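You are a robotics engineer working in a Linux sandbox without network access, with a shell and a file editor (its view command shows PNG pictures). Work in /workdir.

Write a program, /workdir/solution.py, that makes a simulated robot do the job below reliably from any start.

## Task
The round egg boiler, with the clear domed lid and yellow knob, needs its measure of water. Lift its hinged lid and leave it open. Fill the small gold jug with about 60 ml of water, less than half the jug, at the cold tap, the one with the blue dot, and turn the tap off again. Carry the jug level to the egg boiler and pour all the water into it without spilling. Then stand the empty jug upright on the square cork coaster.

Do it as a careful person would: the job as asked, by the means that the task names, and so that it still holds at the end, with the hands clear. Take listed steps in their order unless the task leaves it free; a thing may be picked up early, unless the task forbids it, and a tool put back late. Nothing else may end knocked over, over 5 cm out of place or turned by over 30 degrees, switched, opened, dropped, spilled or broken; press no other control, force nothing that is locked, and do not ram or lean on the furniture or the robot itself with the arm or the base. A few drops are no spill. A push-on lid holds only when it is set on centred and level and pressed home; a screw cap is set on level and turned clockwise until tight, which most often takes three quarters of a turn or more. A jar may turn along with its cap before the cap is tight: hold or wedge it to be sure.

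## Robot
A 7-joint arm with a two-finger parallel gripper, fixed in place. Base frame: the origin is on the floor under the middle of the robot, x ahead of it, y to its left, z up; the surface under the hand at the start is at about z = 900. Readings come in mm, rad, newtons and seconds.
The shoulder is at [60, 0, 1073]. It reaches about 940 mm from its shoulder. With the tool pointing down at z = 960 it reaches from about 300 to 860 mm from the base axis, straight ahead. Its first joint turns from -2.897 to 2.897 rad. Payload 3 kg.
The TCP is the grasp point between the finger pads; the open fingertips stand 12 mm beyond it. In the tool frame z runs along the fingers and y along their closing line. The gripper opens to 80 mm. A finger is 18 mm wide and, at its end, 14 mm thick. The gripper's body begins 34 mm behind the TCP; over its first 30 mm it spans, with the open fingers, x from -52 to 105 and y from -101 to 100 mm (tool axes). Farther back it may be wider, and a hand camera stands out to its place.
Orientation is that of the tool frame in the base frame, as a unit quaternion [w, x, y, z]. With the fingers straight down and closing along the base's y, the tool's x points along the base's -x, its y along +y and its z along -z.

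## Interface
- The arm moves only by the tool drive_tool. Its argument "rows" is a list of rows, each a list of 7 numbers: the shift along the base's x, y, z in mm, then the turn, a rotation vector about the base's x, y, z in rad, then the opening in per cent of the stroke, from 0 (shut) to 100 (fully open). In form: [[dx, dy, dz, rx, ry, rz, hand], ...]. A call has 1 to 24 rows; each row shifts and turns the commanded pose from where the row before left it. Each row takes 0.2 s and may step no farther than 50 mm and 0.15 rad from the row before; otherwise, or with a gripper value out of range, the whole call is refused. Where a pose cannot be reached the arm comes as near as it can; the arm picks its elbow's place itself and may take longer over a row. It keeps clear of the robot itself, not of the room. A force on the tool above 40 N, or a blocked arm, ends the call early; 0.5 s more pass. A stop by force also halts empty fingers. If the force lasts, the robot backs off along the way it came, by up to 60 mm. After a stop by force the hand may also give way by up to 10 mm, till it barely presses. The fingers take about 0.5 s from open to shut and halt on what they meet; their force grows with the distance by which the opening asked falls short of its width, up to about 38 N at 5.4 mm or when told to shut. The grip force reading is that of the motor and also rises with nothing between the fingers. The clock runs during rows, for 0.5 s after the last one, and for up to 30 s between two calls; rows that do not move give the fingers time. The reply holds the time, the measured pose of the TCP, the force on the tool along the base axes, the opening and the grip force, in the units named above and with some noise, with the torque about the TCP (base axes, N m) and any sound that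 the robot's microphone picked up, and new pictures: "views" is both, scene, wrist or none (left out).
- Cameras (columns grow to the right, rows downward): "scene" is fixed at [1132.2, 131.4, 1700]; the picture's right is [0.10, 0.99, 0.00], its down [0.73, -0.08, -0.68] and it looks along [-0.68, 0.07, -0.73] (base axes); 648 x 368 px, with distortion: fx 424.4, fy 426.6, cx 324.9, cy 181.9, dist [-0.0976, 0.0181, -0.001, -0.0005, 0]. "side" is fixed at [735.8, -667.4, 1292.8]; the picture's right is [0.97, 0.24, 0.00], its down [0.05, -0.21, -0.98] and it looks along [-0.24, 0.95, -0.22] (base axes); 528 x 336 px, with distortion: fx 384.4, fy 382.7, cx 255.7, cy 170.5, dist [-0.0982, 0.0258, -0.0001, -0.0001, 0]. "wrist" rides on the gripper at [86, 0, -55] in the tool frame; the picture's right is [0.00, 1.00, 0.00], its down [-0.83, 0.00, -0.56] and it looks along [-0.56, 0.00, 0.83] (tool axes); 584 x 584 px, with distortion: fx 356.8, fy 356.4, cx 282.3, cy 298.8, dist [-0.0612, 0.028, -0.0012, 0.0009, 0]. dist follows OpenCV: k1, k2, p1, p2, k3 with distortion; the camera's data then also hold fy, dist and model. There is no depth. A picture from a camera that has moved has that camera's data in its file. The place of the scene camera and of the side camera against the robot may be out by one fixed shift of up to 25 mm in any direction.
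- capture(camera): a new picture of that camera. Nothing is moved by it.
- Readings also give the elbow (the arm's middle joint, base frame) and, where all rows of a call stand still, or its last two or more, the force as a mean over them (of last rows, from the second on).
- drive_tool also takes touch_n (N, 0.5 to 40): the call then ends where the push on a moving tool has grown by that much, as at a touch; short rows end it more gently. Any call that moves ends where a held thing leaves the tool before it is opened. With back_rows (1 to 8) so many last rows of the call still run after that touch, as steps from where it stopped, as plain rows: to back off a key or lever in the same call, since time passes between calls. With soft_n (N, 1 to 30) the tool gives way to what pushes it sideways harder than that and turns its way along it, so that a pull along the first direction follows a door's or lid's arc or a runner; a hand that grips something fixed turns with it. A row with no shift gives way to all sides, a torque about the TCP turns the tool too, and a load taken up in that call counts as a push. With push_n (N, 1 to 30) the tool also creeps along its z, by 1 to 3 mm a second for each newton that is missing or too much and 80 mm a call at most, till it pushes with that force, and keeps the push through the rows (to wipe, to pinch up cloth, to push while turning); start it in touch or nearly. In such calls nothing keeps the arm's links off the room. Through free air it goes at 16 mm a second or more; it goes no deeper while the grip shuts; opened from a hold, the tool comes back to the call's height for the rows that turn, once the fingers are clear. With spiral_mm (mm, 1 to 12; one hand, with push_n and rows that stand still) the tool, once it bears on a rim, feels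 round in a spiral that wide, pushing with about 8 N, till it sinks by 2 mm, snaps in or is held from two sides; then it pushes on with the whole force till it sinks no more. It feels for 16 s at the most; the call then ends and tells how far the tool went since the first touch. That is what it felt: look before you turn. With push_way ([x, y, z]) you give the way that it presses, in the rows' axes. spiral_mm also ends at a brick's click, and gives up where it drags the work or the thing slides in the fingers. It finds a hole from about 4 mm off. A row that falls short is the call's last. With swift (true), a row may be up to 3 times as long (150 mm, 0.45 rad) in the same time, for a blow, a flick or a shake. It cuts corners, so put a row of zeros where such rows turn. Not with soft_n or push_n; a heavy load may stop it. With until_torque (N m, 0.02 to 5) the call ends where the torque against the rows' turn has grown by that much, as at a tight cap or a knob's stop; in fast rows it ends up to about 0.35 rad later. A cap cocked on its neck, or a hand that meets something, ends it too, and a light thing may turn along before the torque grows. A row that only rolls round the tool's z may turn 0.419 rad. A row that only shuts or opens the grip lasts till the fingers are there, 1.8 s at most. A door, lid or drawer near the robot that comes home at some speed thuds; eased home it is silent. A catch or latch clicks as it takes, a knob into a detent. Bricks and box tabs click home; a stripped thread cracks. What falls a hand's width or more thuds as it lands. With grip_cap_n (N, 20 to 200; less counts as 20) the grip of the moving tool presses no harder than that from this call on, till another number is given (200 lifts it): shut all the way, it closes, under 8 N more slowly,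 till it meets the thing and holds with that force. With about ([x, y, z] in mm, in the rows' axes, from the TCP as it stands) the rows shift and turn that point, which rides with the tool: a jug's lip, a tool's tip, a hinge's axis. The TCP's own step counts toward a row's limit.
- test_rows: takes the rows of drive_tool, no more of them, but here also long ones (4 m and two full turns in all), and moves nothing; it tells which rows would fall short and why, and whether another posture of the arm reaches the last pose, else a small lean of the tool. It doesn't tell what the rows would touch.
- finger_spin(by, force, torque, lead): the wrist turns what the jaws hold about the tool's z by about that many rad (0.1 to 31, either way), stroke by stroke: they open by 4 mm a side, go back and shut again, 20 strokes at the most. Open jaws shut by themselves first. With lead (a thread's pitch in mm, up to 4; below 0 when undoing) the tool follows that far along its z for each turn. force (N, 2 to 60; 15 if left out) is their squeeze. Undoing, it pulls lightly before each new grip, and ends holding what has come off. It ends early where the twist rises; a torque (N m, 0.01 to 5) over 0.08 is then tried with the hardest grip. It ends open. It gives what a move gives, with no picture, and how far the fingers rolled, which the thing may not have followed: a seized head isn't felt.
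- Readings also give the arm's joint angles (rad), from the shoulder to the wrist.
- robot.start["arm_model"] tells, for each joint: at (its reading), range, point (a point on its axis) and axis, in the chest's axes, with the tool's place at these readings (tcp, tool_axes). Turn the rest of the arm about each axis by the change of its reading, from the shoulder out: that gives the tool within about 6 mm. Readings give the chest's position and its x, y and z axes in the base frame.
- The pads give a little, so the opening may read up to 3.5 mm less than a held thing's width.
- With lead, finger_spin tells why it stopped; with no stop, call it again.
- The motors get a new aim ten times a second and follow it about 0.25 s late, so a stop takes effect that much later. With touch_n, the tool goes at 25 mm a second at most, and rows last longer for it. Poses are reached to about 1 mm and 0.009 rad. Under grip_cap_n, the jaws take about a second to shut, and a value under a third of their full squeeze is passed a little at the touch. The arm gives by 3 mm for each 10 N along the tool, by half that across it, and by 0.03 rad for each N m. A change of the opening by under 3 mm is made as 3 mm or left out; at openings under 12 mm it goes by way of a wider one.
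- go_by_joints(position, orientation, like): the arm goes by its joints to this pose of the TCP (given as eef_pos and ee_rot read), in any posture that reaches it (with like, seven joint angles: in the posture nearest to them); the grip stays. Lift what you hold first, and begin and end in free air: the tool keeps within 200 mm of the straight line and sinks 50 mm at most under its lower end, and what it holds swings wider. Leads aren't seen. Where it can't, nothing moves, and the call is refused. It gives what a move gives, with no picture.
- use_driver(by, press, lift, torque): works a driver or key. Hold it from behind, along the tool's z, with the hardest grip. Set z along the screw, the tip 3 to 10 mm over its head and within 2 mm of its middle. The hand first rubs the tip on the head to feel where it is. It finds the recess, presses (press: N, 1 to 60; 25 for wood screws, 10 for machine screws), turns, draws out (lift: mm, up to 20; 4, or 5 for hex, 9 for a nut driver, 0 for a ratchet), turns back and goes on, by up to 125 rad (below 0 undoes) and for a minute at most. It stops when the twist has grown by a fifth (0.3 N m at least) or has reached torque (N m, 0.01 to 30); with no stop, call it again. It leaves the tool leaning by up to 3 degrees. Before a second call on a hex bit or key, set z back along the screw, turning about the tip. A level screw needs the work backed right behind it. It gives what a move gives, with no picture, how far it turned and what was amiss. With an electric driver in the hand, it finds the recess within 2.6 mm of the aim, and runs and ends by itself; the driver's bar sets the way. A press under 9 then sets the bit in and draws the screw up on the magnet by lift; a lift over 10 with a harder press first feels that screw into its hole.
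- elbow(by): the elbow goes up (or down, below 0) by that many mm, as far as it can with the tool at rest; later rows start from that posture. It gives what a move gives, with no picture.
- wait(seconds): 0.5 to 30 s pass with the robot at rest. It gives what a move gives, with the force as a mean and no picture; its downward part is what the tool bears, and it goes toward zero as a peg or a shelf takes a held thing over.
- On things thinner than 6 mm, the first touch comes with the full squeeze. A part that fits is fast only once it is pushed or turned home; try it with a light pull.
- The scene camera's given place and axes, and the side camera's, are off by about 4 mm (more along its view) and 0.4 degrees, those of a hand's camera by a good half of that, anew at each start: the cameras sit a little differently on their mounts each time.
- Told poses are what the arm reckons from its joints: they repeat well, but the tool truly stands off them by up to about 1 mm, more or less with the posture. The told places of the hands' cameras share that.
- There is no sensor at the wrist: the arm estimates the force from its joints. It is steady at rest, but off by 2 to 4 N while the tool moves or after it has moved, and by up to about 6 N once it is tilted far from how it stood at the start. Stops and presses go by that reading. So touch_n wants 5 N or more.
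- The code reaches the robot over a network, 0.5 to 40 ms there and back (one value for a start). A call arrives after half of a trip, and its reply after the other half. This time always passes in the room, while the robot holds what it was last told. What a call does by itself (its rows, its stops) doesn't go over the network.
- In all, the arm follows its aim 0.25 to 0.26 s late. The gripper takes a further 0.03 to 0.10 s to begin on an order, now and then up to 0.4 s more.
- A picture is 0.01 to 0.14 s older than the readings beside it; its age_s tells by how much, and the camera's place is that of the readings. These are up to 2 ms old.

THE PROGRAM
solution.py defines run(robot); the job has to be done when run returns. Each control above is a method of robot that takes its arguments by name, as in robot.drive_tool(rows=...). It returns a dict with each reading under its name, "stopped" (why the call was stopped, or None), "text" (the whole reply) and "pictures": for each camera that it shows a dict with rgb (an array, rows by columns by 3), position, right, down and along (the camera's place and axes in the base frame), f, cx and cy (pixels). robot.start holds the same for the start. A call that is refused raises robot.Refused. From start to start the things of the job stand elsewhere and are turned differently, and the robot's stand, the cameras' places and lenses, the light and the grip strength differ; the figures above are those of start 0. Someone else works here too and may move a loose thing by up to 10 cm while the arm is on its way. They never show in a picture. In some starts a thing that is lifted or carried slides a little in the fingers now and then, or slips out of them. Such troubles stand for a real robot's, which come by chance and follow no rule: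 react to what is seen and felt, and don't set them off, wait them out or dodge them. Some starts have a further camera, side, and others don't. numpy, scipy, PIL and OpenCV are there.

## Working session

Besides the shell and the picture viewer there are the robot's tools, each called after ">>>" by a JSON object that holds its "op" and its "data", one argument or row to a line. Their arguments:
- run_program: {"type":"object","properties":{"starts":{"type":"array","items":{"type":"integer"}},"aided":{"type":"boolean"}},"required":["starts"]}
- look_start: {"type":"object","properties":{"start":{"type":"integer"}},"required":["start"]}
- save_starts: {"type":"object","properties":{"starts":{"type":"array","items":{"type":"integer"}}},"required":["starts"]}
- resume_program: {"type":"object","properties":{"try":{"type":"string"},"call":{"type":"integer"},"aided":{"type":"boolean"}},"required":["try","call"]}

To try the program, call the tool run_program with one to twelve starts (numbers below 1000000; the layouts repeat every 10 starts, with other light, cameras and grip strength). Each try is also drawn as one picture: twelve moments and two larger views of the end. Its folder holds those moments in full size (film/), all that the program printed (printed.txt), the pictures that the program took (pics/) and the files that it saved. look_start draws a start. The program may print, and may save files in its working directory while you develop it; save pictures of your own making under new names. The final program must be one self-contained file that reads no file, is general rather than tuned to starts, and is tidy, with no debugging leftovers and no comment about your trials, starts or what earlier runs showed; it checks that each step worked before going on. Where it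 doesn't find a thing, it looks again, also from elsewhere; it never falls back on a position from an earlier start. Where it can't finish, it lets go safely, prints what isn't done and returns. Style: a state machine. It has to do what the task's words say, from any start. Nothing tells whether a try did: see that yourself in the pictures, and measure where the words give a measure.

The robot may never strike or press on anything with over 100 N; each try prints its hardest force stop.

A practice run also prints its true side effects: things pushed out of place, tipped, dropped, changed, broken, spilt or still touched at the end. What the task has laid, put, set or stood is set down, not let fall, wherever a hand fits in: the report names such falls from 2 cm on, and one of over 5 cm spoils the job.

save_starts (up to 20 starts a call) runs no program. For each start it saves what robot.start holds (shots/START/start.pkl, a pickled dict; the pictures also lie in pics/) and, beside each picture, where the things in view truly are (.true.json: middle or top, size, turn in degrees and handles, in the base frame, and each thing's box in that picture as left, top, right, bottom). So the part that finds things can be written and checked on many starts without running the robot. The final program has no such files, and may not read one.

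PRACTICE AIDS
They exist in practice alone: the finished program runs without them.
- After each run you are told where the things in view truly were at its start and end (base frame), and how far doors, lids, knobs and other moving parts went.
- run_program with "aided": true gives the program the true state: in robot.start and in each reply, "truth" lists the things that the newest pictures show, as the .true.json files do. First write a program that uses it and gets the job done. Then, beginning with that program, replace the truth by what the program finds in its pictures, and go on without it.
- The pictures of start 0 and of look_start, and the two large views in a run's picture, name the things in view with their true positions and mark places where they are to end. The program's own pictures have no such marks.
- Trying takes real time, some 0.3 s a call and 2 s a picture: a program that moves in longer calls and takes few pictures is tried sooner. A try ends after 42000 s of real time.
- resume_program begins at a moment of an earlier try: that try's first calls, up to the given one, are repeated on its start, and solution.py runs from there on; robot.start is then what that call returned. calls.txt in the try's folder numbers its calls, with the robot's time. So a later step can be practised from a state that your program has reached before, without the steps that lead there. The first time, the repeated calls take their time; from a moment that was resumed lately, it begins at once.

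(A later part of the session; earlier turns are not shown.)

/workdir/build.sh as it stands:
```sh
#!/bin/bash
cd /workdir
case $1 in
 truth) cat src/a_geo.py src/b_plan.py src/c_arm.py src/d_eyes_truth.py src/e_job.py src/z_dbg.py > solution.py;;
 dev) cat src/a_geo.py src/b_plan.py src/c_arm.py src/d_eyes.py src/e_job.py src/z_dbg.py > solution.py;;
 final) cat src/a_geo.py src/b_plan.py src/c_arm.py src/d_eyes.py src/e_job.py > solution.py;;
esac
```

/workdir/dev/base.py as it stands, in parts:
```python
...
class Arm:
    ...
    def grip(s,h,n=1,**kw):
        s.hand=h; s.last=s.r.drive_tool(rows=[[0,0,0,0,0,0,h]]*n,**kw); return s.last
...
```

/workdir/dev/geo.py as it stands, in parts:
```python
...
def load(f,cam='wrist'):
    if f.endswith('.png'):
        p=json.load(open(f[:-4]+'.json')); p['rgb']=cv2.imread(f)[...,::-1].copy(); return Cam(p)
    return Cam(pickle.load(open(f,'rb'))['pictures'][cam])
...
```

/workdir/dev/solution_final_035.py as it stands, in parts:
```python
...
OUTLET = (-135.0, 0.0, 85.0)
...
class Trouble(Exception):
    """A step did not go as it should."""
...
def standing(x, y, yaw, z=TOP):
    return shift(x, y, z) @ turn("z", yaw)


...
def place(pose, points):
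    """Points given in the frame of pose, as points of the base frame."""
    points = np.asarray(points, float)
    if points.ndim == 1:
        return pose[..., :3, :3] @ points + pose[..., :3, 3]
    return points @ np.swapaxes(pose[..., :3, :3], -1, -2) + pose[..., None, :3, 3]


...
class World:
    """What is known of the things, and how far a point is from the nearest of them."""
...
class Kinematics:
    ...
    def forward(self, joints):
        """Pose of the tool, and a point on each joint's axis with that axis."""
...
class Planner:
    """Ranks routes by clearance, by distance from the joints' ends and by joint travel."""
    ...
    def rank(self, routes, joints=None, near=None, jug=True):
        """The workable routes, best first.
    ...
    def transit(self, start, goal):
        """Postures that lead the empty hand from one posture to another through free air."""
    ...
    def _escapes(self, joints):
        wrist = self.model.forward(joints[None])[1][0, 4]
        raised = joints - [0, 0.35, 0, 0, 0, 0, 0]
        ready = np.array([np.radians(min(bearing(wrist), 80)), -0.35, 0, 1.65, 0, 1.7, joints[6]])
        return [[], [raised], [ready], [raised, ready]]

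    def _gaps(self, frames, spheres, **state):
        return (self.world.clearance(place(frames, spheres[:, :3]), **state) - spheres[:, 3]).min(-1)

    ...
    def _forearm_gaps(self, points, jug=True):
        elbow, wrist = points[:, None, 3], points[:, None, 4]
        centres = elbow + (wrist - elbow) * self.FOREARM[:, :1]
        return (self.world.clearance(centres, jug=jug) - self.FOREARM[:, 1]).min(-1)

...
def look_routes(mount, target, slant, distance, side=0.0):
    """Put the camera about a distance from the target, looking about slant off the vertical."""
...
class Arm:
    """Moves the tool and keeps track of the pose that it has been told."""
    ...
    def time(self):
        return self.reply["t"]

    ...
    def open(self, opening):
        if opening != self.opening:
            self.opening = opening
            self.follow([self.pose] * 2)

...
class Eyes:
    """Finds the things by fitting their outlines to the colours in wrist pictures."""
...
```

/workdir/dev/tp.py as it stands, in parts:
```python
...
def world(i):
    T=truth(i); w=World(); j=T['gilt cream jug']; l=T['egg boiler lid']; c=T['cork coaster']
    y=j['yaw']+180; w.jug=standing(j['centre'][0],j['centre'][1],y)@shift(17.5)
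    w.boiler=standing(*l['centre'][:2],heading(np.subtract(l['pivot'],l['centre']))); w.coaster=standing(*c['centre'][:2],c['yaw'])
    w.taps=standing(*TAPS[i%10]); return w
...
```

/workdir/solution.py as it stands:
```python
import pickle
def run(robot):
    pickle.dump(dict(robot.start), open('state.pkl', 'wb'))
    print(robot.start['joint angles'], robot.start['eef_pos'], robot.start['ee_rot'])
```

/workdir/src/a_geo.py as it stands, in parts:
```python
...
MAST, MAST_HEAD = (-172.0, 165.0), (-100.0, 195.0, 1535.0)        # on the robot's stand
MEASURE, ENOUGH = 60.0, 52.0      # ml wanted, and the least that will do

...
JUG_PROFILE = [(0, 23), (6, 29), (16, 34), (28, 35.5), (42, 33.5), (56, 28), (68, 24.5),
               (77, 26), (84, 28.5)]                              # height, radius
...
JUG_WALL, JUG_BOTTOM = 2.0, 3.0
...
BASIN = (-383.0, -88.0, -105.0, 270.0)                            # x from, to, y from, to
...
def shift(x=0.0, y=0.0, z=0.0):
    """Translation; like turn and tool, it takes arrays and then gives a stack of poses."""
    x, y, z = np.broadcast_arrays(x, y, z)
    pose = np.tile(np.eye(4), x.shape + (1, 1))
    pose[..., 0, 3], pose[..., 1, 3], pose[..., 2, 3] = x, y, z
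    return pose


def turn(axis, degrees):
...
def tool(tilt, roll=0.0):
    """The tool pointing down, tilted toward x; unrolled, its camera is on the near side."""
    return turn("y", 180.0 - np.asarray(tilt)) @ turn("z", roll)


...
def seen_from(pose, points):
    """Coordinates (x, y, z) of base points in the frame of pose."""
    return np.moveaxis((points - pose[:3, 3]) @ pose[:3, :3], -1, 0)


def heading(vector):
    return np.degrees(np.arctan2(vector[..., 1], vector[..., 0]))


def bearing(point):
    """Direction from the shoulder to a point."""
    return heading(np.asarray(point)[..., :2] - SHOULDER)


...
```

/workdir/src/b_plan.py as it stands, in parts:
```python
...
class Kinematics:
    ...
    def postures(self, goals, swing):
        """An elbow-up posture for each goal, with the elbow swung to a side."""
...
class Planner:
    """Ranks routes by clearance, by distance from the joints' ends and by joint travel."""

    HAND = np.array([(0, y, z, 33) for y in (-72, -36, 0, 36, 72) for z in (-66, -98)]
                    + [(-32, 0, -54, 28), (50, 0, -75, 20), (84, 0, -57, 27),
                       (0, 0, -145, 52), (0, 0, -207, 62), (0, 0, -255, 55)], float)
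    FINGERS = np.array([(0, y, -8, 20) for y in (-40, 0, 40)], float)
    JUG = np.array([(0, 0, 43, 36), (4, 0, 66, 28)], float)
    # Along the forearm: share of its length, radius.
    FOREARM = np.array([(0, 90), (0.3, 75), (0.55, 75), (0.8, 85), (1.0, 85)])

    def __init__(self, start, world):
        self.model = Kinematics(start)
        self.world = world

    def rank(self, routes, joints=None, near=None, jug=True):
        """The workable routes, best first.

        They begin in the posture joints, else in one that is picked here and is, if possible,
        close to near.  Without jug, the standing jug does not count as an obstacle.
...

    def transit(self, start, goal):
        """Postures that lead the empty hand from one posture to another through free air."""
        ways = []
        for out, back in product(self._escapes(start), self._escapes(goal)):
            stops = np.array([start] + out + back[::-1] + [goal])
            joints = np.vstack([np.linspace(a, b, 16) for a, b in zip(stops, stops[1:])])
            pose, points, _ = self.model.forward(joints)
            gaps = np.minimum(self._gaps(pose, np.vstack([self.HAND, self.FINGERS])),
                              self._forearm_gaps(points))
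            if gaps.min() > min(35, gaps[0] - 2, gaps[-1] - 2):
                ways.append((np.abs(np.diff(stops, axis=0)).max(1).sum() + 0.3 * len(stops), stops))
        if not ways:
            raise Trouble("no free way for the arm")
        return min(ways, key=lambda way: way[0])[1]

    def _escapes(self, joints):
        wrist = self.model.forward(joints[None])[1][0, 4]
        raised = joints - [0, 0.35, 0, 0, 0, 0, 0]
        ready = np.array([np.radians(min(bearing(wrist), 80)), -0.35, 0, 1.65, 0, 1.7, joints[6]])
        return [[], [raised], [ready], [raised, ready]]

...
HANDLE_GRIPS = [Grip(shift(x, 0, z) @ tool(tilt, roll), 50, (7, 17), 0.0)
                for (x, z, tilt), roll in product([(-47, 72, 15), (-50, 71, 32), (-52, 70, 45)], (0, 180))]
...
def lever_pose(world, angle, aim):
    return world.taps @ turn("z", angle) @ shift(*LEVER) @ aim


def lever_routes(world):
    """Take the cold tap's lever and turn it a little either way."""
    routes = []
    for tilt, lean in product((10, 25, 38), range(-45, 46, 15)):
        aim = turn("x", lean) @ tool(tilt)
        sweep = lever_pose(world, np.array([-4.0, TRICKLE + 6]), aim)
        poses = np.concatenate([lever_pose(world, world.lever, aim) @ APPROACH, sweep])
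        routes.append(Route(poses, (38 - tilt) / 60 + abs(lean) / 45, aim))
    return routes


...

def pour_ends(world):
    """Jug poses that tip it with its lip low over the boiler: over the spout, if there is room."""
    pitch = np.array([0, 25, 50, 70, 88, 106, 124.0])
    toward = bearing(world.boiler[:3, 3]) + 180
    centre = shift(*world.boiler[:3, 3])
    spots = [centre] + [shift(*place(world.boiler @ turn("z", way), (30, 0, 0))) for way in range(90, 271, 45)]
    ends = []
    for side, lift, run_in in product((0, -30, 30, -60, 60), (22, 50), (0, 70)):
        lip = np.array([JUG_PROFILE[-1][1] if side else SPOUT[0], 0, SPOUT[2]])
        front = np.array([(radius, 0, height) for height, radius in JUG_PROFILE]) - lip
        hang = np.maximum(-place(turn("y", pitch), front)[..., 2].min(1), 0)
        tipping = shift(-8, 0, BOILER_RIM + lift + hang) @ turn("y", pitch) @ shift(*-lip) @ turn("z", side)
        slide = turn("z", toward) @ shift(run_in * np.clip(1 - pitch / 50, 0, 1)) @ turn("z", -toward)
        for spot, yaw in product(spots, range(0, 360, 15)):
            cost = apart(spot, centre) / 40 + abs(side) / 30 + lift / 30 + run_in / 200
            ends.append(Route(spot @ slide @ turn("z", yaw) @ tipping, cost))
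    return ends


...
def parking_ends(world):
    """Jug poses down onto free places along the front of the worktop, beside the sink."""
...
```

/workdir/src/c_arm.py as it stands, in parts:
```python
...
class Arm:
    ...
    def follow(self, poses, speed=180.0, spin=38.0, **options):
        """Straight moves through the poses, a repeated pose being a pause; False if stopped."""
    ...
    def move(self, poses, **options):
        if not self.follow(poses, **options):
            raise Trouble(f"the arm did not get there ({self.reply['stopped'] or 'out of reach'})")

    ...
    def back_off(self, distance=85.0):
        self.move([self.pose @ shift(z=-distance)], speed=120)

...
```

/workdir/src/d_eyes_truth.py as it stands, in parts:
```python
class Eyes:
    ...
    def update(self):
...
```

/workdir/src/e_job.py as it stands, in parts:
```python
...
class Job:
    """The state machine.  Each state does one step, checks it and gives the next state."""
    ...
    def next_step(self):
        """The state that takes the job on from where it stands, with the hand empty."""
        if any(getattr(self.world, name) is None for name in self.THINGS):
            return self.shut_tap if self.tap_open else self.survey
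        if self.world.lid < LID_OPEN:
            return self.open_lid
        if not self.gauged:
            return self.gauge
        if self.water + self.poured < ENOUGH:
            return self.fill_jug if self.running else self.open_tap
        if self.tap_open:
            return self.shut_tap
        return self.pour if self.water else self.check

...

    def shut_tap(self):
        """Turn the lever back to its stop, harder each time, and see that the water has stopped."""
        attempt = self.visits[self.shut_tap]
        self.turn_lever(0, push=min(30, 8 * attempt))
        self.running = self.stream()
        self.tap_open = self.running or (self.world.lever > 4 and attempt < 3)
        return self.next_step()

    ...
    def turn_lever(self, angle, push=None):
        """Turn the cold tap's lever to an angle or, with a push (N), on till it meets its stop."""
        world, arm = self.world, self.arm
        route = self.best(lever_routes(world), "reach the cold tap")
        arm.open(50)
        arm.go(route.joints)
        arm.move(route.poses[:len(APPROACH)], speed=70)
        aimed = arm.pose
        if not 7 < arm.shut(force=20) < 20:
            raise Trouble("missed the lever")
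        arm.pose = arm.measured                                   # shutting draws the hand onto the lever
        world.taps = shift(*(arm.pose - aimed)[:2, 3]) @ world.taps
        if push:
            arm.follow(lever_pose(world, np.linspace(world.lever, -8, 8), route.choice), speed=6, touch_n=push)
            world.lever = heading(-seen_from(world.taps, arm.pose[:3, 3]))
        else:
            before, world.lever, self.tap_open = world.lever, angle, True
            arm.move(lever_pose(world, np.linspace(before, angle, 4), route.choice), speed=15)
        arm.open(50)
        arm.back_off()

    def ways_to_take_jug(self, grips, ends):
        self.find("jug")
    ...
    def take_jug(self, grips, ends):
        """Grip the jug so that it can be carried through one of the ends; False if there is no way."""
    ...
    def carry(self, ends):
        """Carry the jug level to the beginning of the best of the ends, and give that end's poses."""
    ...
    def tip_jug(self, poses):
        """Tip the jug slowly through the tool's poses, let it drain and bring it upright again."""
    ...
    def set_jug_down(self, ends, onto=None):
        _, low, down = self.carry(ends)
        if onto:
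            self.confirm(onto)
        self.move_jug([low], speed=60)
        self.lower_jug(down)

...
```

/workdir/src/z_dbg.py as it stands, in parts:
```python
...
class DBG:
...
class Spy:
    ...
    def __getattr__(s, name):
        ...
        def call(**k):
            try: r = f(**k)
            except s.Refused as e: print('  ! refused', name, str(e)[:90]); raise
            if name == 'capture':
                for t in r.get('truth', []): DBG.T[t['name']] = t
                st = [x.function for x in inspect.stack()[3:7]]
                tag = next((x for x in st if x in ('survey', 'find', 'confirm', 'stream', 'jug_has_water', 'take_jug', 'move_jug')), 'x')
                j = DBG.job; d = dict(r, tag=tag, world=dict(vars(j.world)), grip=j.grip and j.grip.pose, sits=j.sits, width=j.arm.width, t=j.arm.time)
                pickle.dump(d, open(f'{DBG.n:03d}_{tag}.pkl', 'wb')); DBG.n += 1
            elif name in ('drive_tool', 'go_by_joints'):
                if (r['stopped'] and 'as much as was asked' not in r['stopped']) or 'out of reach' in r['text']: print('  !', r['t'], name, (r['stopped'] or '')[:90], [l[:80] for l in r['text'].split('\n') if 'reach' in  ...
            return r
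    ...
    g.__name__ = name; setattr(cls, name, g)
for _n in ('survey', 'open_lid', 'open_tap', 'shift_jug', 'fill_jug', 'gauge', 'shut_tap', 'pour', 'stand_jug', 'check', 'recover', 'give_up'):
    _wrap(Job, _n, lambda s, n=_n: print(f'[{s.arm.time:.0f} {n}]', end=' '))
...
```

```bash
cd /workdir; cp dev/solution_final_035.py solution.py; cat > dev/tq.py <<'E'
import sys,pickle; sys.path.insert(0,'/workdir/dev')
import numpy as np
exec(open('/workdir/solution.py').read())
np.set_printoptions(precision=2,suppress=True,linewidth=200)
s=pickle.load(open('shots/100/start.pkl','rb'))
w=World(); P=Planner(s,w)
class A: pass
a=A(); a.reply=s; a.pose=Arm(type('R',(),{'start':s}),P).pose
E=Eyes(a,w)
w.taps=standing(648,507,45); w.boiler=standing(733,178,-31); w.lid=88; w.coaster=standing(478,52,56); w.jug=standing(474,55,277,905)
q=np.array([-0.908, -0.859, 1.14, 2.416, 0.538, 1.203, 1.299])
routes=P.rank(look_routes(E.mount,place(w.jug,(0,0,40)),20,300),near=q)
print(len(routes))
def detail(start,goal):
    for (i,out),(j,back) in product(enumerate(P._escapes(start)),enumerate(P._escapes(goal))):
        stops=np.array([start]+out+back[::-1]+[goal])
        joints=np.vstack([np.linspace(a,b,16) for a,b in zip(stops,stops[1:])])
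        pose,points,_=P.model.forward(joints)
        g1=P._gaps(pose,np.vstack([P.HAND,P.FINGERS])); g2=P._forearm_gaps(points); g=np.minimum(g1,g2)
        k=g.argmin(); print(i,j,'start %.0f end %.0f min %.0f at %d hand %.0f arm %.0f'%(g[0],g[-1],g[k],k,g1[k],g2[k]), points[k,3], points[k,4])
for r in routes[:6]:
    try: P.transit(q,r.joints); ok=True
    except Trouble: ok=False
    print(r.cost,r.joints,ok)
detail(q,routes[0].joints)
E
python3 dev/tq.py
```

```text
115
0.3266400175096573 [ 0.13 -0.38 -0.    2.22 -0.    1.55  0.  ] False
0.7827162222317079 [ 0.1  -0.39  0.01  2.24  0.12  1.52  0.48] False
0.8820522377821804 [ 0.16 -0.39 -0.01  2.24 -0.12  1.52 -0.48] False
0.9579584760690691 [ 0.13 -0.52 -0.    2.32 -0.    1.3   0.  ] False
1.2521142696825271 [ 0.09 -0.41  0.01  2.27  0.22  1.42  0.97] False
1.316362242158366 [ 0.13 -0.62  0.    2.45 -0.    1.38  0.  ] False
0 0 start 48 end 116 min 17 at 4 hand 134 arm 17 [ -41.31  149.74 1344.99] [ 350.94  164.79 1331.56]
0 1 start 48 end 116 min -16 at 6 hand 161 arm -16 [ -78.01  133.07 1337.39] [ 311.08  163.72 1381.39]
0 2 start 48 end 116 min 19 at 4 hand 194 arm 19 [ -39.29  148.28 1346.53] [ 349.31  192.61 1382.43]
0 3 start 48 end 116 min 19 at 4 hand 194 arm 19 [ -39.29  148.28 1346.53] [ 349.31  192.61 1382.43]
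1 0 start 48 end 116 min -38 at 21 hand 156 arm -38 [ -94.72  164.38 1308.99] [ 291.37  190.89 1376.01]
1 1 start 48 end 116 min -65 at 22 hand 156 arm -65 [-123.02  157.17 1293.11] [ 251.62  195.57 1404.63]
1 2 start 48 end 116 min -35 at 21 hand 206 arm -35 [ -92.42  162.95 1311.47] [ 274.54  229.24 1434.83]
1 3 start 48 end 116 min -35 at 21 hand 206 arm -35 [ -92.42  162.95 1311.47] [ 274.54  229.24 1434.83]
2 0 start 48 end 116 min 6 at 4 hand 199 arm 6 [ -54.69  136.7  1346.53] [ 326.87  222.66 1382.43]
2 1 start 48 end 116 min 6 at 4 hand 199 arm 6 [ -54.69  136.7  1346.53] [ 326.87  222.66 1382.43]
2 2 start 48 end 116 min 6 at 4 hand 199 arm 6 [ -54.69  136.7  1346.53] [ 326.87  222.66 1382.43]
2 3 start 48 end 116 min 6 at 4 hand 199 arm 6 [ -54.69  136.7  1346.53] [ 326.87  222.66 1382.43]
3 0 start 48 end 116 min -53 at 20 hand 192 arm -53 [-110.1   168.61 1295.  ] [ 255.39  263.83 1402.77]
3 1 start 48 end 116 min -53 at 20 hand 192 arm -53 [-110.1   168.61 1295.  ] [ 255.39  263.83 1402.77]
3 2 start 48 end 116 min -53 at 20 hand 192 arm -53 [-110.1   168.61 1295.  ] [ 255.39  263.83 1402.77]
3 3 start 48 end 116 min -53 at 20 hand 192 arm -53 [-110.1   168.61 1295.  ] [ 255.39  263.83 1402.77]
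```

```bash
cd /workdir; cat >> dev/tq.py <<'E'
print('---- 101')
s=pickle.load(open('shots/101/start.pkl','rb'))
w=World(); P=Planner(s,w)
q=np.array(s['joint angles']); ahead=bearing(np.array(s['eef_pos'])); print(q,ahead)
for sweep in range(4):
    radius,height,tilt=Job.VANTAGES[sweep%3]
    directions = ahead + 14 * sweep % 35 + np.array([0, 35, -35, 70, -70, 105, -105])
    for d in dict.fromkeys(np.clip(directions,-110,95)):
        pose = standing(*SHOULDER, d) @ shift(radius, 0, height) @ tool(tilt)
        rs=P.rank([Route([pose])],near=q)
        if not rs: print(sweep,d,'no route'); continue
        try: P.transit(q,rs[0].joints); print(sweep,'%.0f'%d,rs[0].joints); q=rs[0].joints
        except Trouble:
            print(sweep,'%.0f'%d,rs[0].joints,'FAIL'); 
            if sweep==0: detail(q,rs[0].joints)
            break
E
python3 dev/tq.py | sed -n '/---- 101/,$p'; ls runs/035_start101/pics/*.png | head -12
```

```text
---- 101
[ 1.17 -0.24  0.68  1.87  0.15  1.46  1.81] 110.76931719014823
0 95 [ 2.62 -0.61 -0.63  1.9  -0.4   1.62  0.35] FAIL
0 0 start -10 end 54 min -63 at 6 hand 72 arm -63 [  55.36  -45.82 1396.32] [ -69.04  310.17 1506.19]
0 1 start -10 end 54 min -91 at 5 hand 30 arm -91 [  46.39  -76.43 1390.24] [ -74.85  269.49 1531.35]
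0 2 start -10 end 54 min -14 at 3 hand 153 arm -14 [  15.2     1.91 1396.49] [ -58.53  381.37 1466.13]
0 3 start -10 end 54 min -14 at 3 hand 153 arm -14 [  15.2     1.91 1396.49] [ -58.53  381.37 1466.13]
1 0 start -10 end 54 min -119 at 19 hand -8 arm -119 [  13.89 -110.08 1377.04] [-106.73  223.16 1546.35]
1 1 start -10 end 54 min -123 at 19 hand -28 arm -123 [  11.52 -130.93 1368.28] [-110.53  189.77 1559.39]
1 2 start -10 end 54 min -117 at 19 hand 32 arm -117 [ -16.    -81.3  1380.08] [-100.98  268.13 1538.05]
1 3 start -10 end 54 min -117 at 19 hand 32 arm -117 [ -16.    -81.3  1380.08] [-100.98  268.13 1538.05]
2 0 start -10 end 54 min -14 at 3 hand 153 arm -14 [  15.2     1.91 1396.49] [ -58.53  381.37 1466.13]
2 1 start -10 end 54 min -14 at 3 hand 153 arm -14 [  15.2     1.91 1396.49] [ -58.53  381.37 1466.13]
2 2 start -10 end 54 min -14 at 3 hand 153 arm -14 [  15.2     1.91 1396.49] [ -58.53  381.37 1466.13]
2 3 start -10 end 54 min -14 at 3 hand 153 arm -14 [  15.2     1.91 1396.49] [ -58.53  381.37 1466.13]
3 0 start -10 end 54 min -117 at 19 hand 32 arm -117 [ -16.    -81.3  1380.08] [-100.98  268.13 1538.05]
3 1 start -10 end 54 min -117 at 19 hand 32 arm -117 [ -16.    -81.3  1380.08] [-100.98  268.13 1538.05]
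3 2 start -10 end 54 min -117 at 19 hand 32 arm -117 [ -16.    -81.3  1380.08] [-100.98  268.13 1538.05]
3 3 start -10 end 54 min -117 at 19 hand 32 arm -117 [ -16.    -81.3  1380.08] [-100.98  268.13 1538.05]
1 95 [ 2.64 -0.6  -0.62  1.81 -0.32  1.89  0.36] FAIL
2 95 [ 1.66 -0.23 -0.    1.77 -0.    1.32 -0.  ]
2 69 [ 1.2  -0.23 -0.    1.77 -0.    1.32  0.  ]
2 34 [ 0.59 -0.23 -0.    1.77 -0.    1.32  0.  ]
3 95 [ 2.62 -0.61 -0.63  1.9  -0.4   1.62  0.35]
3 83 [ 1.44 -0.44 -0.    1.92 -0.    1.53 -0.  ]
3 48 [ 0.83 -0.44 -0.    1.92 -0.    1.53  0.  ]
3 13 [ 0.22 -0.44  0.    1.92 -0.    1.53  0.  ]
runs/035_start101/pics/000_scene.png
runs/035_start101/pics/000_side.png
runs/035_start101/pics/000_wrist.png
runs/035_start101/pics/003_wrist.png
runs/035_start101/pics/006_wrist.png
runs/035_start101/pics/008_wrist.png
runs/035_start101/pics/012_wrist.png
runs/035_start101/pics/018_wrist.png
runs/035_start101/pics/022_wrist.png
runs/035_start101/pics/026_wrist.png
runs/035_start101/pics/029_wrist.png
runs/035_start101/pics/031_wrist.png
```

```bash
cd /workdir; python3 - <<'E'
p='src/b_plan.py'; s=open(p).read()
a=s.index('    def transit(self, start, goal):'); b=s.index('    def _escapes(self, joints):')
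s=s[:a]+'''    def transit(self, start, goal):
        """Postures that lead the empty hand from one posture to another through free air."""
        usual = [[start, *out, *back[::-1], goal]
                 for out, back in product(self._escapes(start), self._escapes(goal))]
        detours = [[start, np.clip(posture + offset, self.model.low + 0.2, self.model.high - 0.2), goal]
                   for posture, offset in product((start, (start + goal) / 2, goal), self.DETOURS)]
        for room, ways in product((35, 15), (usual, detours)):
            free = [np.array(stops) for stops in ways if self._is_free(stops, room)]
            if free:
                return min(free, key=lambda stops: np.abs(np.diff(stops, axis=0)).max(1).sum() + 0.3 * len(stops))
        raise Trouble("no free way for the arm")

    def _is_free(self, stops, room):
        joints = np.vstack([np.linspace(a, b, 16) for a, b in zip(stops, stops[1:])])
        pose, points, _ = self.model.forward(joints)
        gaps = np.minimum(self._gaps(pose, np.vstack([self.HAND, self.FINGERS])), self._forearm_gaps(points))
        return gaps.min() > min(room, gaps[0] - 2, gaps[-1] - 2)

'''+s[b:]
s=s.replace('''    FOREARM = np.array([(0, 90), (0.3, 75), (0.55, 75), (0.8, 85), (1.0, 85)])
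''','''    FOREARM = np.array([(0, 90), (0.3, 75), (0.55, 75), (0.8, 85), (1.0, 85)])
    DETOURS = np.array(list(product(*[(-0.5, 0, 0.5)] * 4, *[(0,)] * 3)))       # changes of the joints (rad)
''')
open(p,'w').write(s)
E
./build.sh final; python3 dev/tq.py | grep -vE "^[0-3] [0-3] start"
cat > dev/tr.py <<'E'
import sys,pickle,glob,time; sys.path.insert(0,'/workdir/dev')
import numpy as np
np.set_printoptions(precision=2,suppress=True,linewidth=200)
N={}; O={}
exec(open('/workdir/solution.py').read(),N); exec(open('/workdir/dev/solution_final_035.py').read(),O)
globals().update({k:v for k,v in N.items() if not k.startswith('__')})
rng=np.random.default_rng(1); n=fo=fn=0; tmax=0
for d in sorted(glob.glob('runs/029_start*')):
    k=int(d.split('start')[1]); s=pickle.load(open(f'shots/{k%10}/start.pkl','rb'))
    r=pickle.load(open(sorted(glob.glob(d+'/0*_find.pkl'))[-1],'rb'))
    w=World(); vars(w).update(r['world']); P=Planner(s,w); PO=O['Planner'](s,w)
    a=type('A',(),{})(); a.reply=s; a.pose=Arm(type('R',(),{'start':s}),P).pose; E=Eyes(a,w)
    goals=[P.rank(look_routes(E.mount,t,sl,di))[0].joints for t,sl,di in ((place(w.jug,(0,0,40)),20,300),(place(w.boiler,(35,0,95)),15,360),(place(w.taps,(OUTLET[0],0,10)),50,260))]
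    # hand backed off from the jug on the coaster, any turn, any elbow
    poses=np.array([standing(*w.coaster[:2,3],y,905)@g.pose@shift(z=-85) for y in range(0,360,30) for g in HANDLE_GRIPS])
    for sw in (-1.3,-0.8,0,0.8,1.3):
        Q=P.model.postures(poses,sw); f,pts,_=P.model.forward(Q)
        ok=(np.linalg.norm(f[:,:3,3]-poses[:,:3,3],axis=1)<3)&(P._forearm_gaps(pts)>0)&(P._gaps(f,P.HAND)>4)&(np.minimum(Q-P.model.low,P.model.high-Q).min(1)>.1)
        for q in rng.permutation(Q[ok])[:8]:
            for g in goals:
                n+=1
                try: PO.transit(q,g); continue
                except O['Trouble']: fo+=1
                t=time.time()
                try: P.transit(q,g)
                except Trouble: fn+=1; print(k,q,g)
                tmax=max(tmax,time.time()-t)
print(n,'old fails',fo,'new fails',fn,'tmax',tmax)
E
python3 dev/tr.py
```

```text
115
0.3266400175096573 [ 0.13 -0.38 -0.    2.22 -0.    1.55  0.  ] True
0.7827162222317079 [ 0.1  -0.39  0.01  2.24  0.12  1.52  0.48] True
0.8820522377821804 [ 0.16 -0.39 -0.01  2.24 -0.12  1.52 -0.48] True
0.9579584760690691 [ 0.13 -0.52 -0.    2.32 -0.    1.3   0.  ] True
1.2521142696825271 [ 0.09 -0.41  0.01  2.27  0.22  1.42  0.97] True
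1.316362242158366 [ 0.13 -0.62  0.    2.45 -0.    1.38  0.  ] True
---- 101
[ 1.17 -0.24  0.68  1.87  0.15  1.46  1.81] 110.76931719014823
0 95 [ 2.62 -0.61 -0.63  1.9  -0.4   1.62  0.35]
0 76 [ 1.32 -0.44 -0.    1.92 -0.    1.53 -0.  ]
0 41 [ 0.71 -0.44 -0.    1.92 -0.    1.53  0.  ]
0 6 [ 0.1  -0.44  0.    1.92 -0.    1.53  0.  ]
1 95 [ 2.64 -0.6  -0.62  1.81 -0.32  1.89  0.36]
1 90 [ 2.54 -0.6  -0.62  1.81 -0.32  1.89  0.36]
1 55 [ 0.96 -0.43 -0.    1.83 -0.    1.82  0.  ]
1 20 [ 0.35 -0.43 -0.    1.83 -0.    1.82  0.  ]
2 95 [ 1.66 -0.23 -0.    1.77 -0.    1.32 -0.  ]
2 69 [ 1.2  -0.23 -0.    1.77 -0.    1.32  0.  ]
2 34 [ 0.59 -0.23 -0.    1.77 -0.    1.32  0.  ]
3 95 [ 2.62 -0.61 -0.63  1.9  -0.4   1.62  0.35]
3 83 [ 1.44 -0.44 -0.    1.92 -0.    1.53 -0.  ]
3 48 [ 0.83 -0.44 -0.    1.92 -0.    1.53  0.  ]
3 13 [ 0.22 -0.44  0.    1.92 -0.    1.53  0.  ]
1440 old fails 9 new fails 0 tmax 0.6701743602752686
```

View /workdir/runs/035_start102/film.png

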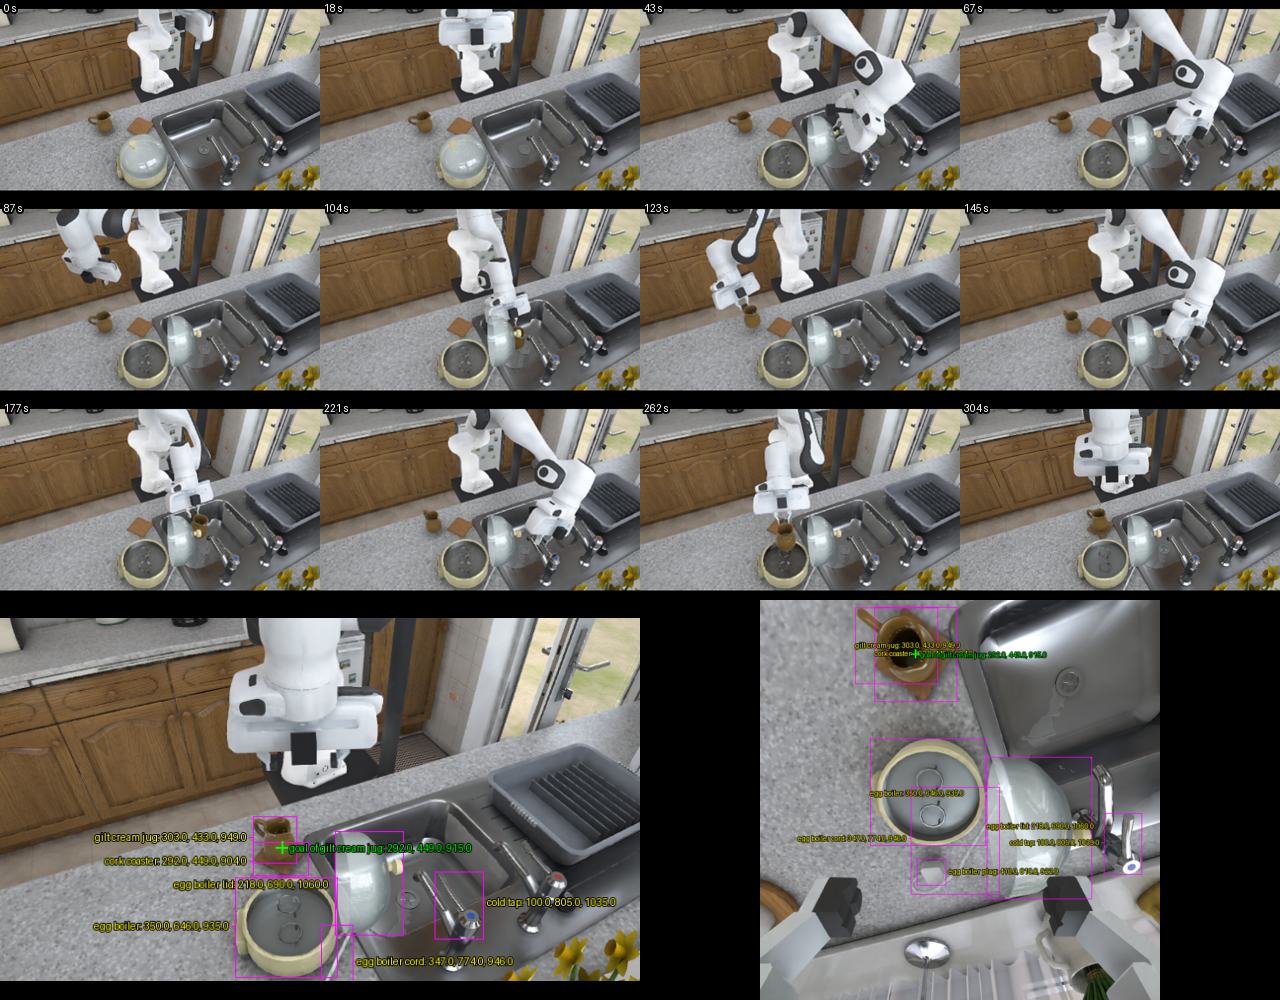

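```bash
cd /workdir; awk '{print $1,$2,$4}' runs/035_start102/calls.txt | sed -n 55,175p | sed 's/drive_tool/d/;s/go_by_joints/g/;s/capture/C/;s/wait/w/' | tr '\n' ';'; ls runs/035_start102/pics/*wrist.png | xargs -n1 basename | tr '\n' ' '
```

```text
55 86.6 d;56 90.5 g;57 91.2 d;58 91.2 C;59 92.4 d;60 92.4 C;61 93.5 d;62 93.5 C;63 94.7 d;64 94.7 C;65 96.1 d;66 96.1 C;67 97.5 d;68 97.5 C;69 102.3 d;70 102.3 C;71 103.5 d;72 103.5 C;73 104.8 d;74 105.8 w;75 106.8 w;76 107.8 w;77 108.8 w;78 109.8 w;79 110.8 w;80 111.8 w;81 112.8 w;82 113.8 w;83 114.8 w;84 116.5 d;85 116.6 C;86 117.8 d;87 118.8 d;88 118.8 C;89 123.3 d;90 123.3 C;91 124.3 d;92 124.3 C;93 127.5 d;94 128.6 d;95 129.9 d;96 131.0 d;97 134.4 g;98 134.4 C;99 135.8 d;100 137.1 g;101 138.7 g;102 140.1 g;103 142.2 d;104 144.8 d;105 146.2 d;106 147.7 d;107 149.1 d;108 150.2 d;109 152.3 g;110 154.9 g;111 154.9 C;112 156.4 g;113 157.9 g;114 159.2 g;115 159.2 C;116 162.7 d;117 165.8 g;118 166.6 d;119 166.6 C;120 167.8 d;121 167.8 C;122 168.9 d;123 168.9 C;124 170.1 d;125 170.1 C;126 171.6 d;127 171.6 C;128 172.9 d;129 172.9 C;130 177.3 d;131 177.4 C;132 178.6 d;133 178.6 C;134 179.9 d;135 180.9 w;136 181.9 w;137 182.9 w;138 183.9 w;139 184.9 w;140 186.0 d;141 187.3 d;142 187.3 C;143 188.5 d;144 188.5 C;145 193.0 d;146 193.0 C;147 194.1 d;148 194.1 C;149 197.2 d;150 198.4 d;151 199.7 d;152 200.8 d;153 204.1 g;154 204.1 C;155 205.6 d;156 207.7 g;157 209.8 g;158 211.3 g;159 214.2 d;160 216.7 d;161 220.9 d;162 221.8 d;163 223.1 d;164 224.2 d;165 225.8 g;166 227.3 g;167 228.5 g;168 228.6 C;169 230.0 g;170 231.8 g;171 233.6 g;172 233.6 C;173 236.8 g;174 238.1 g;175 238.2 C;000_wrist.png 002_wrist.png 007_wrist.png 011_wrist.png 015_wrist.png 018_wrist.png 024_wrist.png 027_wrist.png 029_wrist.png 031_wrist.png 041_wrist.png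 045_wrist.png 061_wrist.png 066_wrist.png 071_wrist.png 074_wrist.png 076_wrist.png 078_wrist.png 080_wrist.png 083_wrist.png 085_wrist.png 088_wrist.png 103_wrist.png 106_wrist.png 109_wrist.png 111_wrist.png 118_wrist.png 134_wrist.png 138_wrist.png 143_wrist.png 145_wrist.png 147_wrist.png 149_wrist.png 151_wrist.png 153_wrist.png 156_wrist.png 158_wrist.png 168_wrist.png 170_wrist.png 172_wrist.png 174_wrist.png 181_wrist.png 197_wrist.png 202_wrist.png 205_wrist.png 207_wrist.png 212_wrist.png 214_wrist.png 216_wrist.png 218_wrist.png 220_wrist.png 222_wrist.png 225_wrist.png 226_wrist.png 237_wrist.png 239_wrist.png 240_wrist.png 242_wrist.png 249_wrist.png 251_wrist.png 253_wrist.png 256_wrist.png 
```

```bash
cd /workdir; awk '{print $1,$2,$4}' runs/035_start102/calls.txt | sed -n 30,56p | sed 's/drive_tool/d/;s/go_by_joints/g/;s/capture/C/;s/wait/w/' | tr '\n' ';'; cp solution.py dev/solution_final_b.py; cat > solution.py <<'E'
def run(robot):
    def show(r): print({k: r[k] for k in ('t','eef_pos','ee_rot','force','torque','grip_width')})
    show(robot.start)
E
```

```text
30 45.7 d;31 46.8 d;32 49.4 g;33 50.6 g;34 50.7 C;35 53.9 g;36 55.5 g;37 55.5 C;38 59.0 d;39 61.0 g;40 62.3 g;41 64.5 d;42 67.0 d;43 68.9 d;44 70.4 d;45 71.8 d;46 72.9 d;47 74.3 g;48 75.6 g;49 76.9 g;50 76.9 C;51 79.1 g;52 81.2 g;53 82.5 g;54 82.5 C;55 86.6 d;56 90.5 g;
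```

>>> {"op": "resume_program", "data": {
  "try": "runs/035_start102",
  "call": 41
}}

```text
start 102: the program ran to its end; ended at 64 s after 0 calls; force stops 0; side effects: none; picture: runs/038_start102/film.png
truly, at the start (base frame, mm): egg boiler lid middle [350.0, 646.0, 1014.0], turned to -0.0 degrees (shut 0.0, open 95.0); gilt cream jug middle [453.0, 388.0, 943.0], turned -25.0 degrees; egg boiler middle [355.0, 644.0, 935.0], turned 74.0 degrees; cork coaster middle [292.0, 449.0, 904.0], turned 35.0 degrees; cold tap middle [100.0, 805.0, 1035.0], turned to 0.0 degrees (shut 0.0, open 90.0)
truly, at the end (base frame, mm): egg boiler lid middle [218.0, 690.0, 1060.0], turned to 91.9 degrees (shut 0.0, open 95.0); gilt cream jug middle [453.0, 388.0, 943.0], turned -25.0 degrees; egg boiler middle [350.0, 646.0, 935.0], turned 71.0 degrees; cork coaster middle [292.0, 449.0, 904.0], turned 35.0 degrees; cold tap middle [100.0, 805.0, 1035.0], turned to 0.0 degrees (shut 0.0, open 90.0); hot tap middle [-90.0, 811.0, 1035.0], turned to 0.0 degrees (shut 0.0, open 90.0); egg boiler cord middle [347.0, 774.0, 946.0]; white flower jug middle [195.0, 1032.0, 999.0], turned -32.0 degrees; tied bunch of daffodils middle [172.0, 1018.0, 1087.0], turned 90.0 degrees; sink plug middle [-190.0, 820.0, 918.0], turned 90.0 degrees; egg boiler plug middle [410.0, 810.0, 922.0], turned 90.0 degrees; yellow relief vase middle [-30.0, 1065.0, 1038.0], turned 125.0 degrees; egg boiler switch middle [435.0, 605.0, 932.0], turned to 0.0 degrees (shut 0.0, open 18.0); third net curtain middle [26.0, 1138.0, 1159.0], turned to -0.0 degrees (shut -4.0, open 80.0)
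truly, parts that move: egg boiler lid turns from 0 (shut) to 95 (open) degrees: -0 at the start, -0 to 91.9 on the way, 91.9 at the end; cold tap turns from 0 (shut) to 90 (open) degrees: 0 at the start, 0 to 0 on the way, 0 at the end; egg boiler switch turns from 0 (shut) to 18 (open) degrees: 0 at the start, 0 to 0 on the way, 0 at the end; hot tap turns from 0 (shut) to 90 (open) degrees: 0 at the start, 0 to 0 on the way, 0 at the end; third net curtain turns from -4 (shut) to 80 (open) degrees: -0 at the start, -0 to -0 on the way, -0 at the end; round mirror turns from -25 (shut) to 15 (open) degrees: -0 at the start, -0 to -0 on the way, -0 at the end; soap drawer slides from 0 (shut) to 180 (open) mm: 0 at the start, 0 to 0 on the way, 0 at the end
{'t': 64.5, 'eef_pos': [101.5, 742.6, 1048.9], 'ee_rot': [-0.241, 0.698, -0.663, 0.123], 'force': [-0.4, -2.2, 0.0], 'torque': [0.17, 0.07, 0.14], 'grip_width': 39.6}
```

>>> {"op": "resume_program", "data": {
  "try": "runs/035_start102",
  "call": 42
}}

```text
start 102: the program ran to its end; ended at 67 s after 0 calls; force stops 0; side effects: tap cold is still touched; picture: runs/039_start102/film.png
truly, at the start (base frame, mm): egg boiler lid middle [350.0, 646.0, 1014.0], turned to -0.0 degrees (shut 0.0, open 95.0); gilt cream jug middle [453.0, 388.0, 943.0], turned -25.0 degrees; egg boiler middle [355.0, 644.0, 935.0], turned 74.0 degrees; cork coaster middle [292.0, 449.0, 904.0], turned 35.0 degrees; cold tap middle [100.0, 805.0, 1035.0], turned to 0.0 degrees (shut 0.0, open 90.0)
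truly, at the end (base frame, mm): egg boiler lid middle [218.0, 690.0, 1060.0], turned to 91.9 degrees (shut 0.0, open 95.0); gilt cream jug middle [453.0, 388.0, 943.0], turned -25.0 degrees; egg boiler middle [350.0, 646.0, 935.0], turned 71.0 degrees; cork coaster middle [292.0, 449.0, 904.0], turned 35.0 degrees; cold tap middle [100.0, 805.0, 1035.0], turned to 0.1 degrees (shut 0.0, open 90.0); hot tap middle [-90.0, 811.0, 1035.0], turned to 0.0 degrees (shut 0.0, open 90.0); egg boiler cord middle [347.0, 774.0, 946.0]; white flower jug middle [195.0, 1032.0, 999.0], turned -32.0 degrees; tied bunch of daffodils middle [172.0, 1018.0, 1087.0], turned 90.0 degrees; sink plug middle [-190.0, 820.0, 918.0], turned 90.0 degrees; egg boiler plug middle [410.0, 810.0, 922.0], turned 90.0 degrees; yellow relief vase middle [-30.0, 1065.0, 1038.0], turned 125.0 degrees; egg boiler switch middle [435.0, 605.0, 932.0], turned to 0.0 degrees (shut 0.0, open 18.0); third net curtain middle [26.0, 1138.0, 1159.0], turned to -0.0 degrees (shut -4.0, open 80.0)
truly, parts that move: egg boiler lid turns from 0 (shut) to 95 (open) degrees: -0 at the start, -0 to 91.9 on the way, 91.9 at the end; cold tap turns from 0 (shut) to 90 (open) degrees: 0 at the start, 0 to 0.1 on the way, 0.1 at the end; hot tap turns from 0 (shut) to 90 (open) degrees: 0 at the start, 0 to 0 on the way, 0 at the end; egg boiler switch turns from 0 (shut) to 18 (open) degrees: 0 at the start, 0 to 0 on the way, 0 at the end; third net curtain turns from -4 (shut) to 80 (open) degrees: -0 at the start, -0 to -0 on the way, -0 at the end
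{'t': 67.0, 'eef_pos': [100.5, 742.6, 1049.0], 'ee_rot': [-0.239, 0.702, -0.659, 0.124], 'force': [-2.5, -1.2, 0.2], 'torque': [-0.03, 0.14, 0.23], 'grip_width': 13.6}
```

>>> {"op": "resume_program", "data": {
  "try": "runs/035_start102",
  "call": 43
}}

```text
start 102: the program ran to its end; ended at 69 s after 0 calls; force stops 0; side effects: tap cold is still touched; picture: runs/040_start102/film.png
truly, at the start (base frame, mm): egg boiler lid middle [350.0, 646.0, 1014.0], turned to -0.0 degrees (shut 0.0, open 95.0); gilt cream jug middle [453.0, 388.0, 943.0], turned -25.0 degrees; egg boiler middle [355.0, 644.0, 935.0], turned 74.0 degrees; cork coaster middle [292.0, 449.0, 904.0], turned 35.0 degrees; cold tap middle [100.0, 805.0, 1035.0], turned to 0.0 degrees (shut 0.0, open 90.0)
truly, at the end (base frame, mm): egg boiler lid middle [218.0, 690.0, 1060.0], turned to 91.9 degrees (shut 0.0, open 95.0); gilt cream jug middle [453.0, 388.0, 943.0], turned -25.0 degrees; egg boiler middle [350.0, 646.0, 935.0], turned 71.0 degrees; cork coaster middle [292.0, 449.0, 904.0], turned 35.0 degrees; cold tap middle [101.0, 805.0, 1035.0], turned to 5.9 degrees (shut 0.0, open 90.0); hot tap middle [-90.0, 811.0, 1035.0], turned to 0.0 degrees (shut 0.0, open 90.0); egg boiler cord middle [347.0, 774.0, 946.0]; white flower jug middle [195.0, 1032.0, 999.0], turned -32.0 degrees; tied bunch of daffodils middle [172.0, 1018.0, 1087.0], turned 90.0 degrees; egg boiler plug middle [410.0, 810.0, 922.0], turned 90.0 degrees; sink plug middle [-190.0, 820.0, 918.0], turned 90.0 degrees; yellow relief vase middle [-30.0, 1065.0, 1038.0], turned 125.0 degrees; egg boiler switch middle [435.0, 605.0, 932.0], turned to 0.0 degrees (shut 0.0, open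 18.0); third net curtain middle [26.0, 1138.0, 1159.0], turned to -0.0 degrees (shut -4.0, open 80.0)
truly, parts that move: egg boiler lid turns from 0 (shut) to 95 (open) degrees: -0 at the start, -0 to 91.9 on the way, 91.9 at the end; cold tap turns from 0 (shut) to 90 (open) degrees: 0 at the start, 0 to 5.9 on the way, 5.9 at the end; hot tap turns from 0 (shut) to 90 (open) degrees: 0 at the start, 0 to 0 on the way, 0 at the end; egg boiler switch turns from 0 (shut) to 18 (open) degrees: 0 at the start, 0 to 0 on the way, 0 at the end; third net curtain turns from -4 (shut) to 80 (open) degrees: -0 at the start, -0 to -0 on the way, -0 at the end
{'t': 68.9, 'eef_pos': [108.0, 743.1, 1048.8], 'ee_rot': [-0.253, 0.745, -0.608, 0.102], 'force': [-4.2, -3.3, -1.5], 'torque': [-0.19, 0.24, 0.52], 'grip_width': 12.8}
```

```bash
cd /workdir; python3 - <<'E'
p='src/e_job.py'; s=open(p).read()
old=s[s.index('        if push:\n'):s.index('        arm.open(50)\n        arm.back_off()')]
new='''        if push:
            arm.follow(lever_pose(world, np.linspace(world.lever, -8, 8), route.choice), speed=6, touch_n=push)
        else:
            self.tap_open = True
            arm.move(lever_pose(world, np.linspace(world.lever, angle, 4), route.choice), speed=15)
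            lag = angle - lever_angle(world, arm.measured)        # the arm gives way to a stiff lever
            if lag > 1:
                arm.move([lever_pose(world, angle + 0.8 * lag, route.choice)], speed=15)
        world.lever = lever_angle(world, arm.measured)
'''
s=s.replace(old,new)
s=s.replace('''        if self.tap_open:
            return self.shut_tap
        return self.pour if''','''        if self.water > TOO_MUCH and self.visits[self.drain_jug] < 3:
            return self.drain_jug
        if self.tap_open:
            return self.shut_tap
        return self.pour if''')
s=s.replace('''    def shut_tap(self):''','''    def drain_jug(self):
        """Tip an overfilled jug out into the sink."""
        if not self.take_jug(HANDLE_GRIPS, drain_ends):
            return self.shift_jug
        tipping = self.carry(drain_ends(self.world))
        self.water, self.gauged = 0.0, False
        self.tip_jug(tipping @ self.grip.pose)
        self.set_jug_down(parking_ends(self.world))
        return self.next_step()

    def shut_tap(self):''')
open(p,'w').write(s)

p='src/b_plan.py'; s=open(p).read()
s=s.replace('''def lever_routes(world):''','''def lever_angle(world, hand):
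    return heading(-seen_from(world.taps, hand[:3, 3]))


def lever_routes(world):''')
s=s.replace('''def pour_ends(world):
    """Jug poses that tip it with its lip low over the boiler: over the spout, if there is room."""
    pitch = np.array([0, 25, 50, 70, 88, 106, 124.0])
    toward = bearing(world.boiler[:3, 3]) + 180
    centre = shift(*world.boiler[:3, 3])
    spots = [centre] + [shift(*place(world.boiler @ turn("z", way), (30, 0, 0))) for way in range(90, 271, 45)]
''','''def pour_ends(world):
    return tipping_ends(world.boiler)


def drain_ends(world):
    return tipping_ends(world.taps @ shift(np.mean(BASIN[:2]), np.mean(BASIN[2:])))


def tipping_ends(vessel):
    """Jug poses that tip it with its lip low over a vessel: over the spout, if there is room."""
    pitch = np.array([0, 25, 50, 70, 88, 106, 124.0])
    toward = bearing(vessel[:3, 3]) + 180
    centre = shift(*vessel[:3, 3])
    spots = [centre] + [shift(*place(vessel @ turn("z", way), (30, 0, 0))) for way in range(90, 271, 45)]
''')
open(p,'w').write(s)

p='src/a_geo.py'; s=open(p).read()
s=s.replace('''MEASURE, ENOUGH = 60.0, 52.0      # ml wanted, and the least that will do''','''MEASURE, ENOUGH, TOO_MUCH = 60.0, 52.0, 70.0                      # ml wanted, and the limits of what will do''')
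open(p,'w').write(s)
p='src/z_dbg.py'; s=open(p).read()
s=s.replace("'gauge', 'shut_tap'","'gauge', 'drain_jug', 'shut_tap'")
open(p,'w').write(s)
E
./build.sh dev; cat >> solution.py <<'E'
_cw = Job.catch_water
def _over(s, *a):
    global MEASURE
    first = not hasattr(DBG, 'did'); DBG.did = 1
    MEASURE = 88.0 if first else 60.0
    try: return _cw(s, *a)
    finally: MEASURE = 60.0
Job.catch_water = _over
E
sed -n '/def turn_lever/,/arm.back_off/p' src/e_job.py
python3 - <<'E'
exec(open('/workdir/src/a_geo.py').read())
h=np.arange(JUG_BOTTOM,84,.25); r=np.interp(h,*np.transpose(JUG_PROFILE))-JUG_WALL; v=np.cumsum(np.pi*r*r*.25)/1000
print([(x,round(float(np.interp(x,h,v)))) for x in (20,25,30,35,38.5,40,50,84)])
E
```

```text
    def turn_lever(self, angle, push=None):
        """Turn the cold tap's lever to an angle or, with a push (N), on till it meets its stop."""
        world, arm = self.world, self.arm
        route = self.best(lever_routes(world), "reach the cold tap")
        arm.open(50)
        arm.go(route.joints)
        arm.move(route.poses[:len(APPROACH)], speed=70)
        aimed = arm.pose
        if not 7 < arm.shut(force=20) < 20:
            raise Trouble("missed the lever")
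        arm.pose = arm.measured                                   # shutting draws the hand onto the lever
        world.taps = shift(*(arm.pose - aimed)[:2, 3]) @ world.taps
        if push:
            arm.follow(lever_pose(world, np.linspace(world.lever, -8, 8), route.choice), speed=6, touch_n=push)
        else:
            self.tap_open = True
            arm.move(lever_pose(world, np.linspace(world.lever, angle, 4), route.choice), speed=15)
            lag = angle - lever_angle(world, arm.measured)        # the arm gives way to a stiff lever
            if lag > 1:
                arm.move([lever_pose(world, angle + 0.8 * lag, route.choice)], speed=15)
        world.lever = lever_angle(world, arm.measured)
        arm.open(50)
        arm.back_off()
[(20, 47), (25, 64), (30, 82), (35, 99), (38.5, 110), (40, 115), (50, 144), (84, 208)]
```

```bash
cd /workdir; tail -12 solution.py; grep -n "drain_jug\|lever_angle\|TOO_MUCH\|DETOURS" solution.py | cut -c1-150; python3 -c "import ast;ast.parse(open('solution.py').read());print('parses')"; ls runs | tail -5
```

```text
        if min(g[:-1].min() if len(g) == 13 else g.min(), min(fg)) < 12: print(f'(gap {g.min():.0f}@{g.argmin()}/{len(g)} arm {min(fg):.0f})', end=' ')
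_wrap(Planner, 'rank', None, _rank)
def run(robot):
    DBG.job = Job(Spy(robot)); DBG.job.run()
_cw = Job.catch_water
def _over(s, *a):
    global MEASURE
    first = not hasattr(DBG, 'did'); DBG.did = 1
    MEASURE = 88.0 if first else 60.0
    try: return _cw(s, *a)
    finally: MEASURE = 60.0
Job.catch_water = _over
20:MEASURE, ENOUGH, TOO_MUCH = 60.0, 52.0, 70.0                      # ml wanted, and the limits of what will do
265:    DETOURS = np.array(list(product(*[(-0.5, 0, 0.5)] * 4, *[(0,)] * 3)))       # changes of the joints (rad)
309:                   for posture, offset in product((start, (start + goal) / 2, goal), self.DETOURS)]
411:def lever_angle(world, hand):
1026:        if self.water > TOO_MUCH and self.visits[self.drain_jug] < 3:
1027:            return self.drain_jug
1121:    def drain_jug(self):
1283:            lag = angle - lever_angle(world, arm.measured)        # the arm gives way to a stiff lever
1286:        world.lever = lever_angle(world, arm.measured)
1461:for _n in ('survey', 'open_lid', 'open_tap', 'shift_jug', 'fill_jug', 'gauge', 'drain_jug', 'shut_tap', 'pour', 'stand_jug', 'check', 'recover', 
parses
035_start109
037_start100
038_start102
039_start102
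040_start102
```

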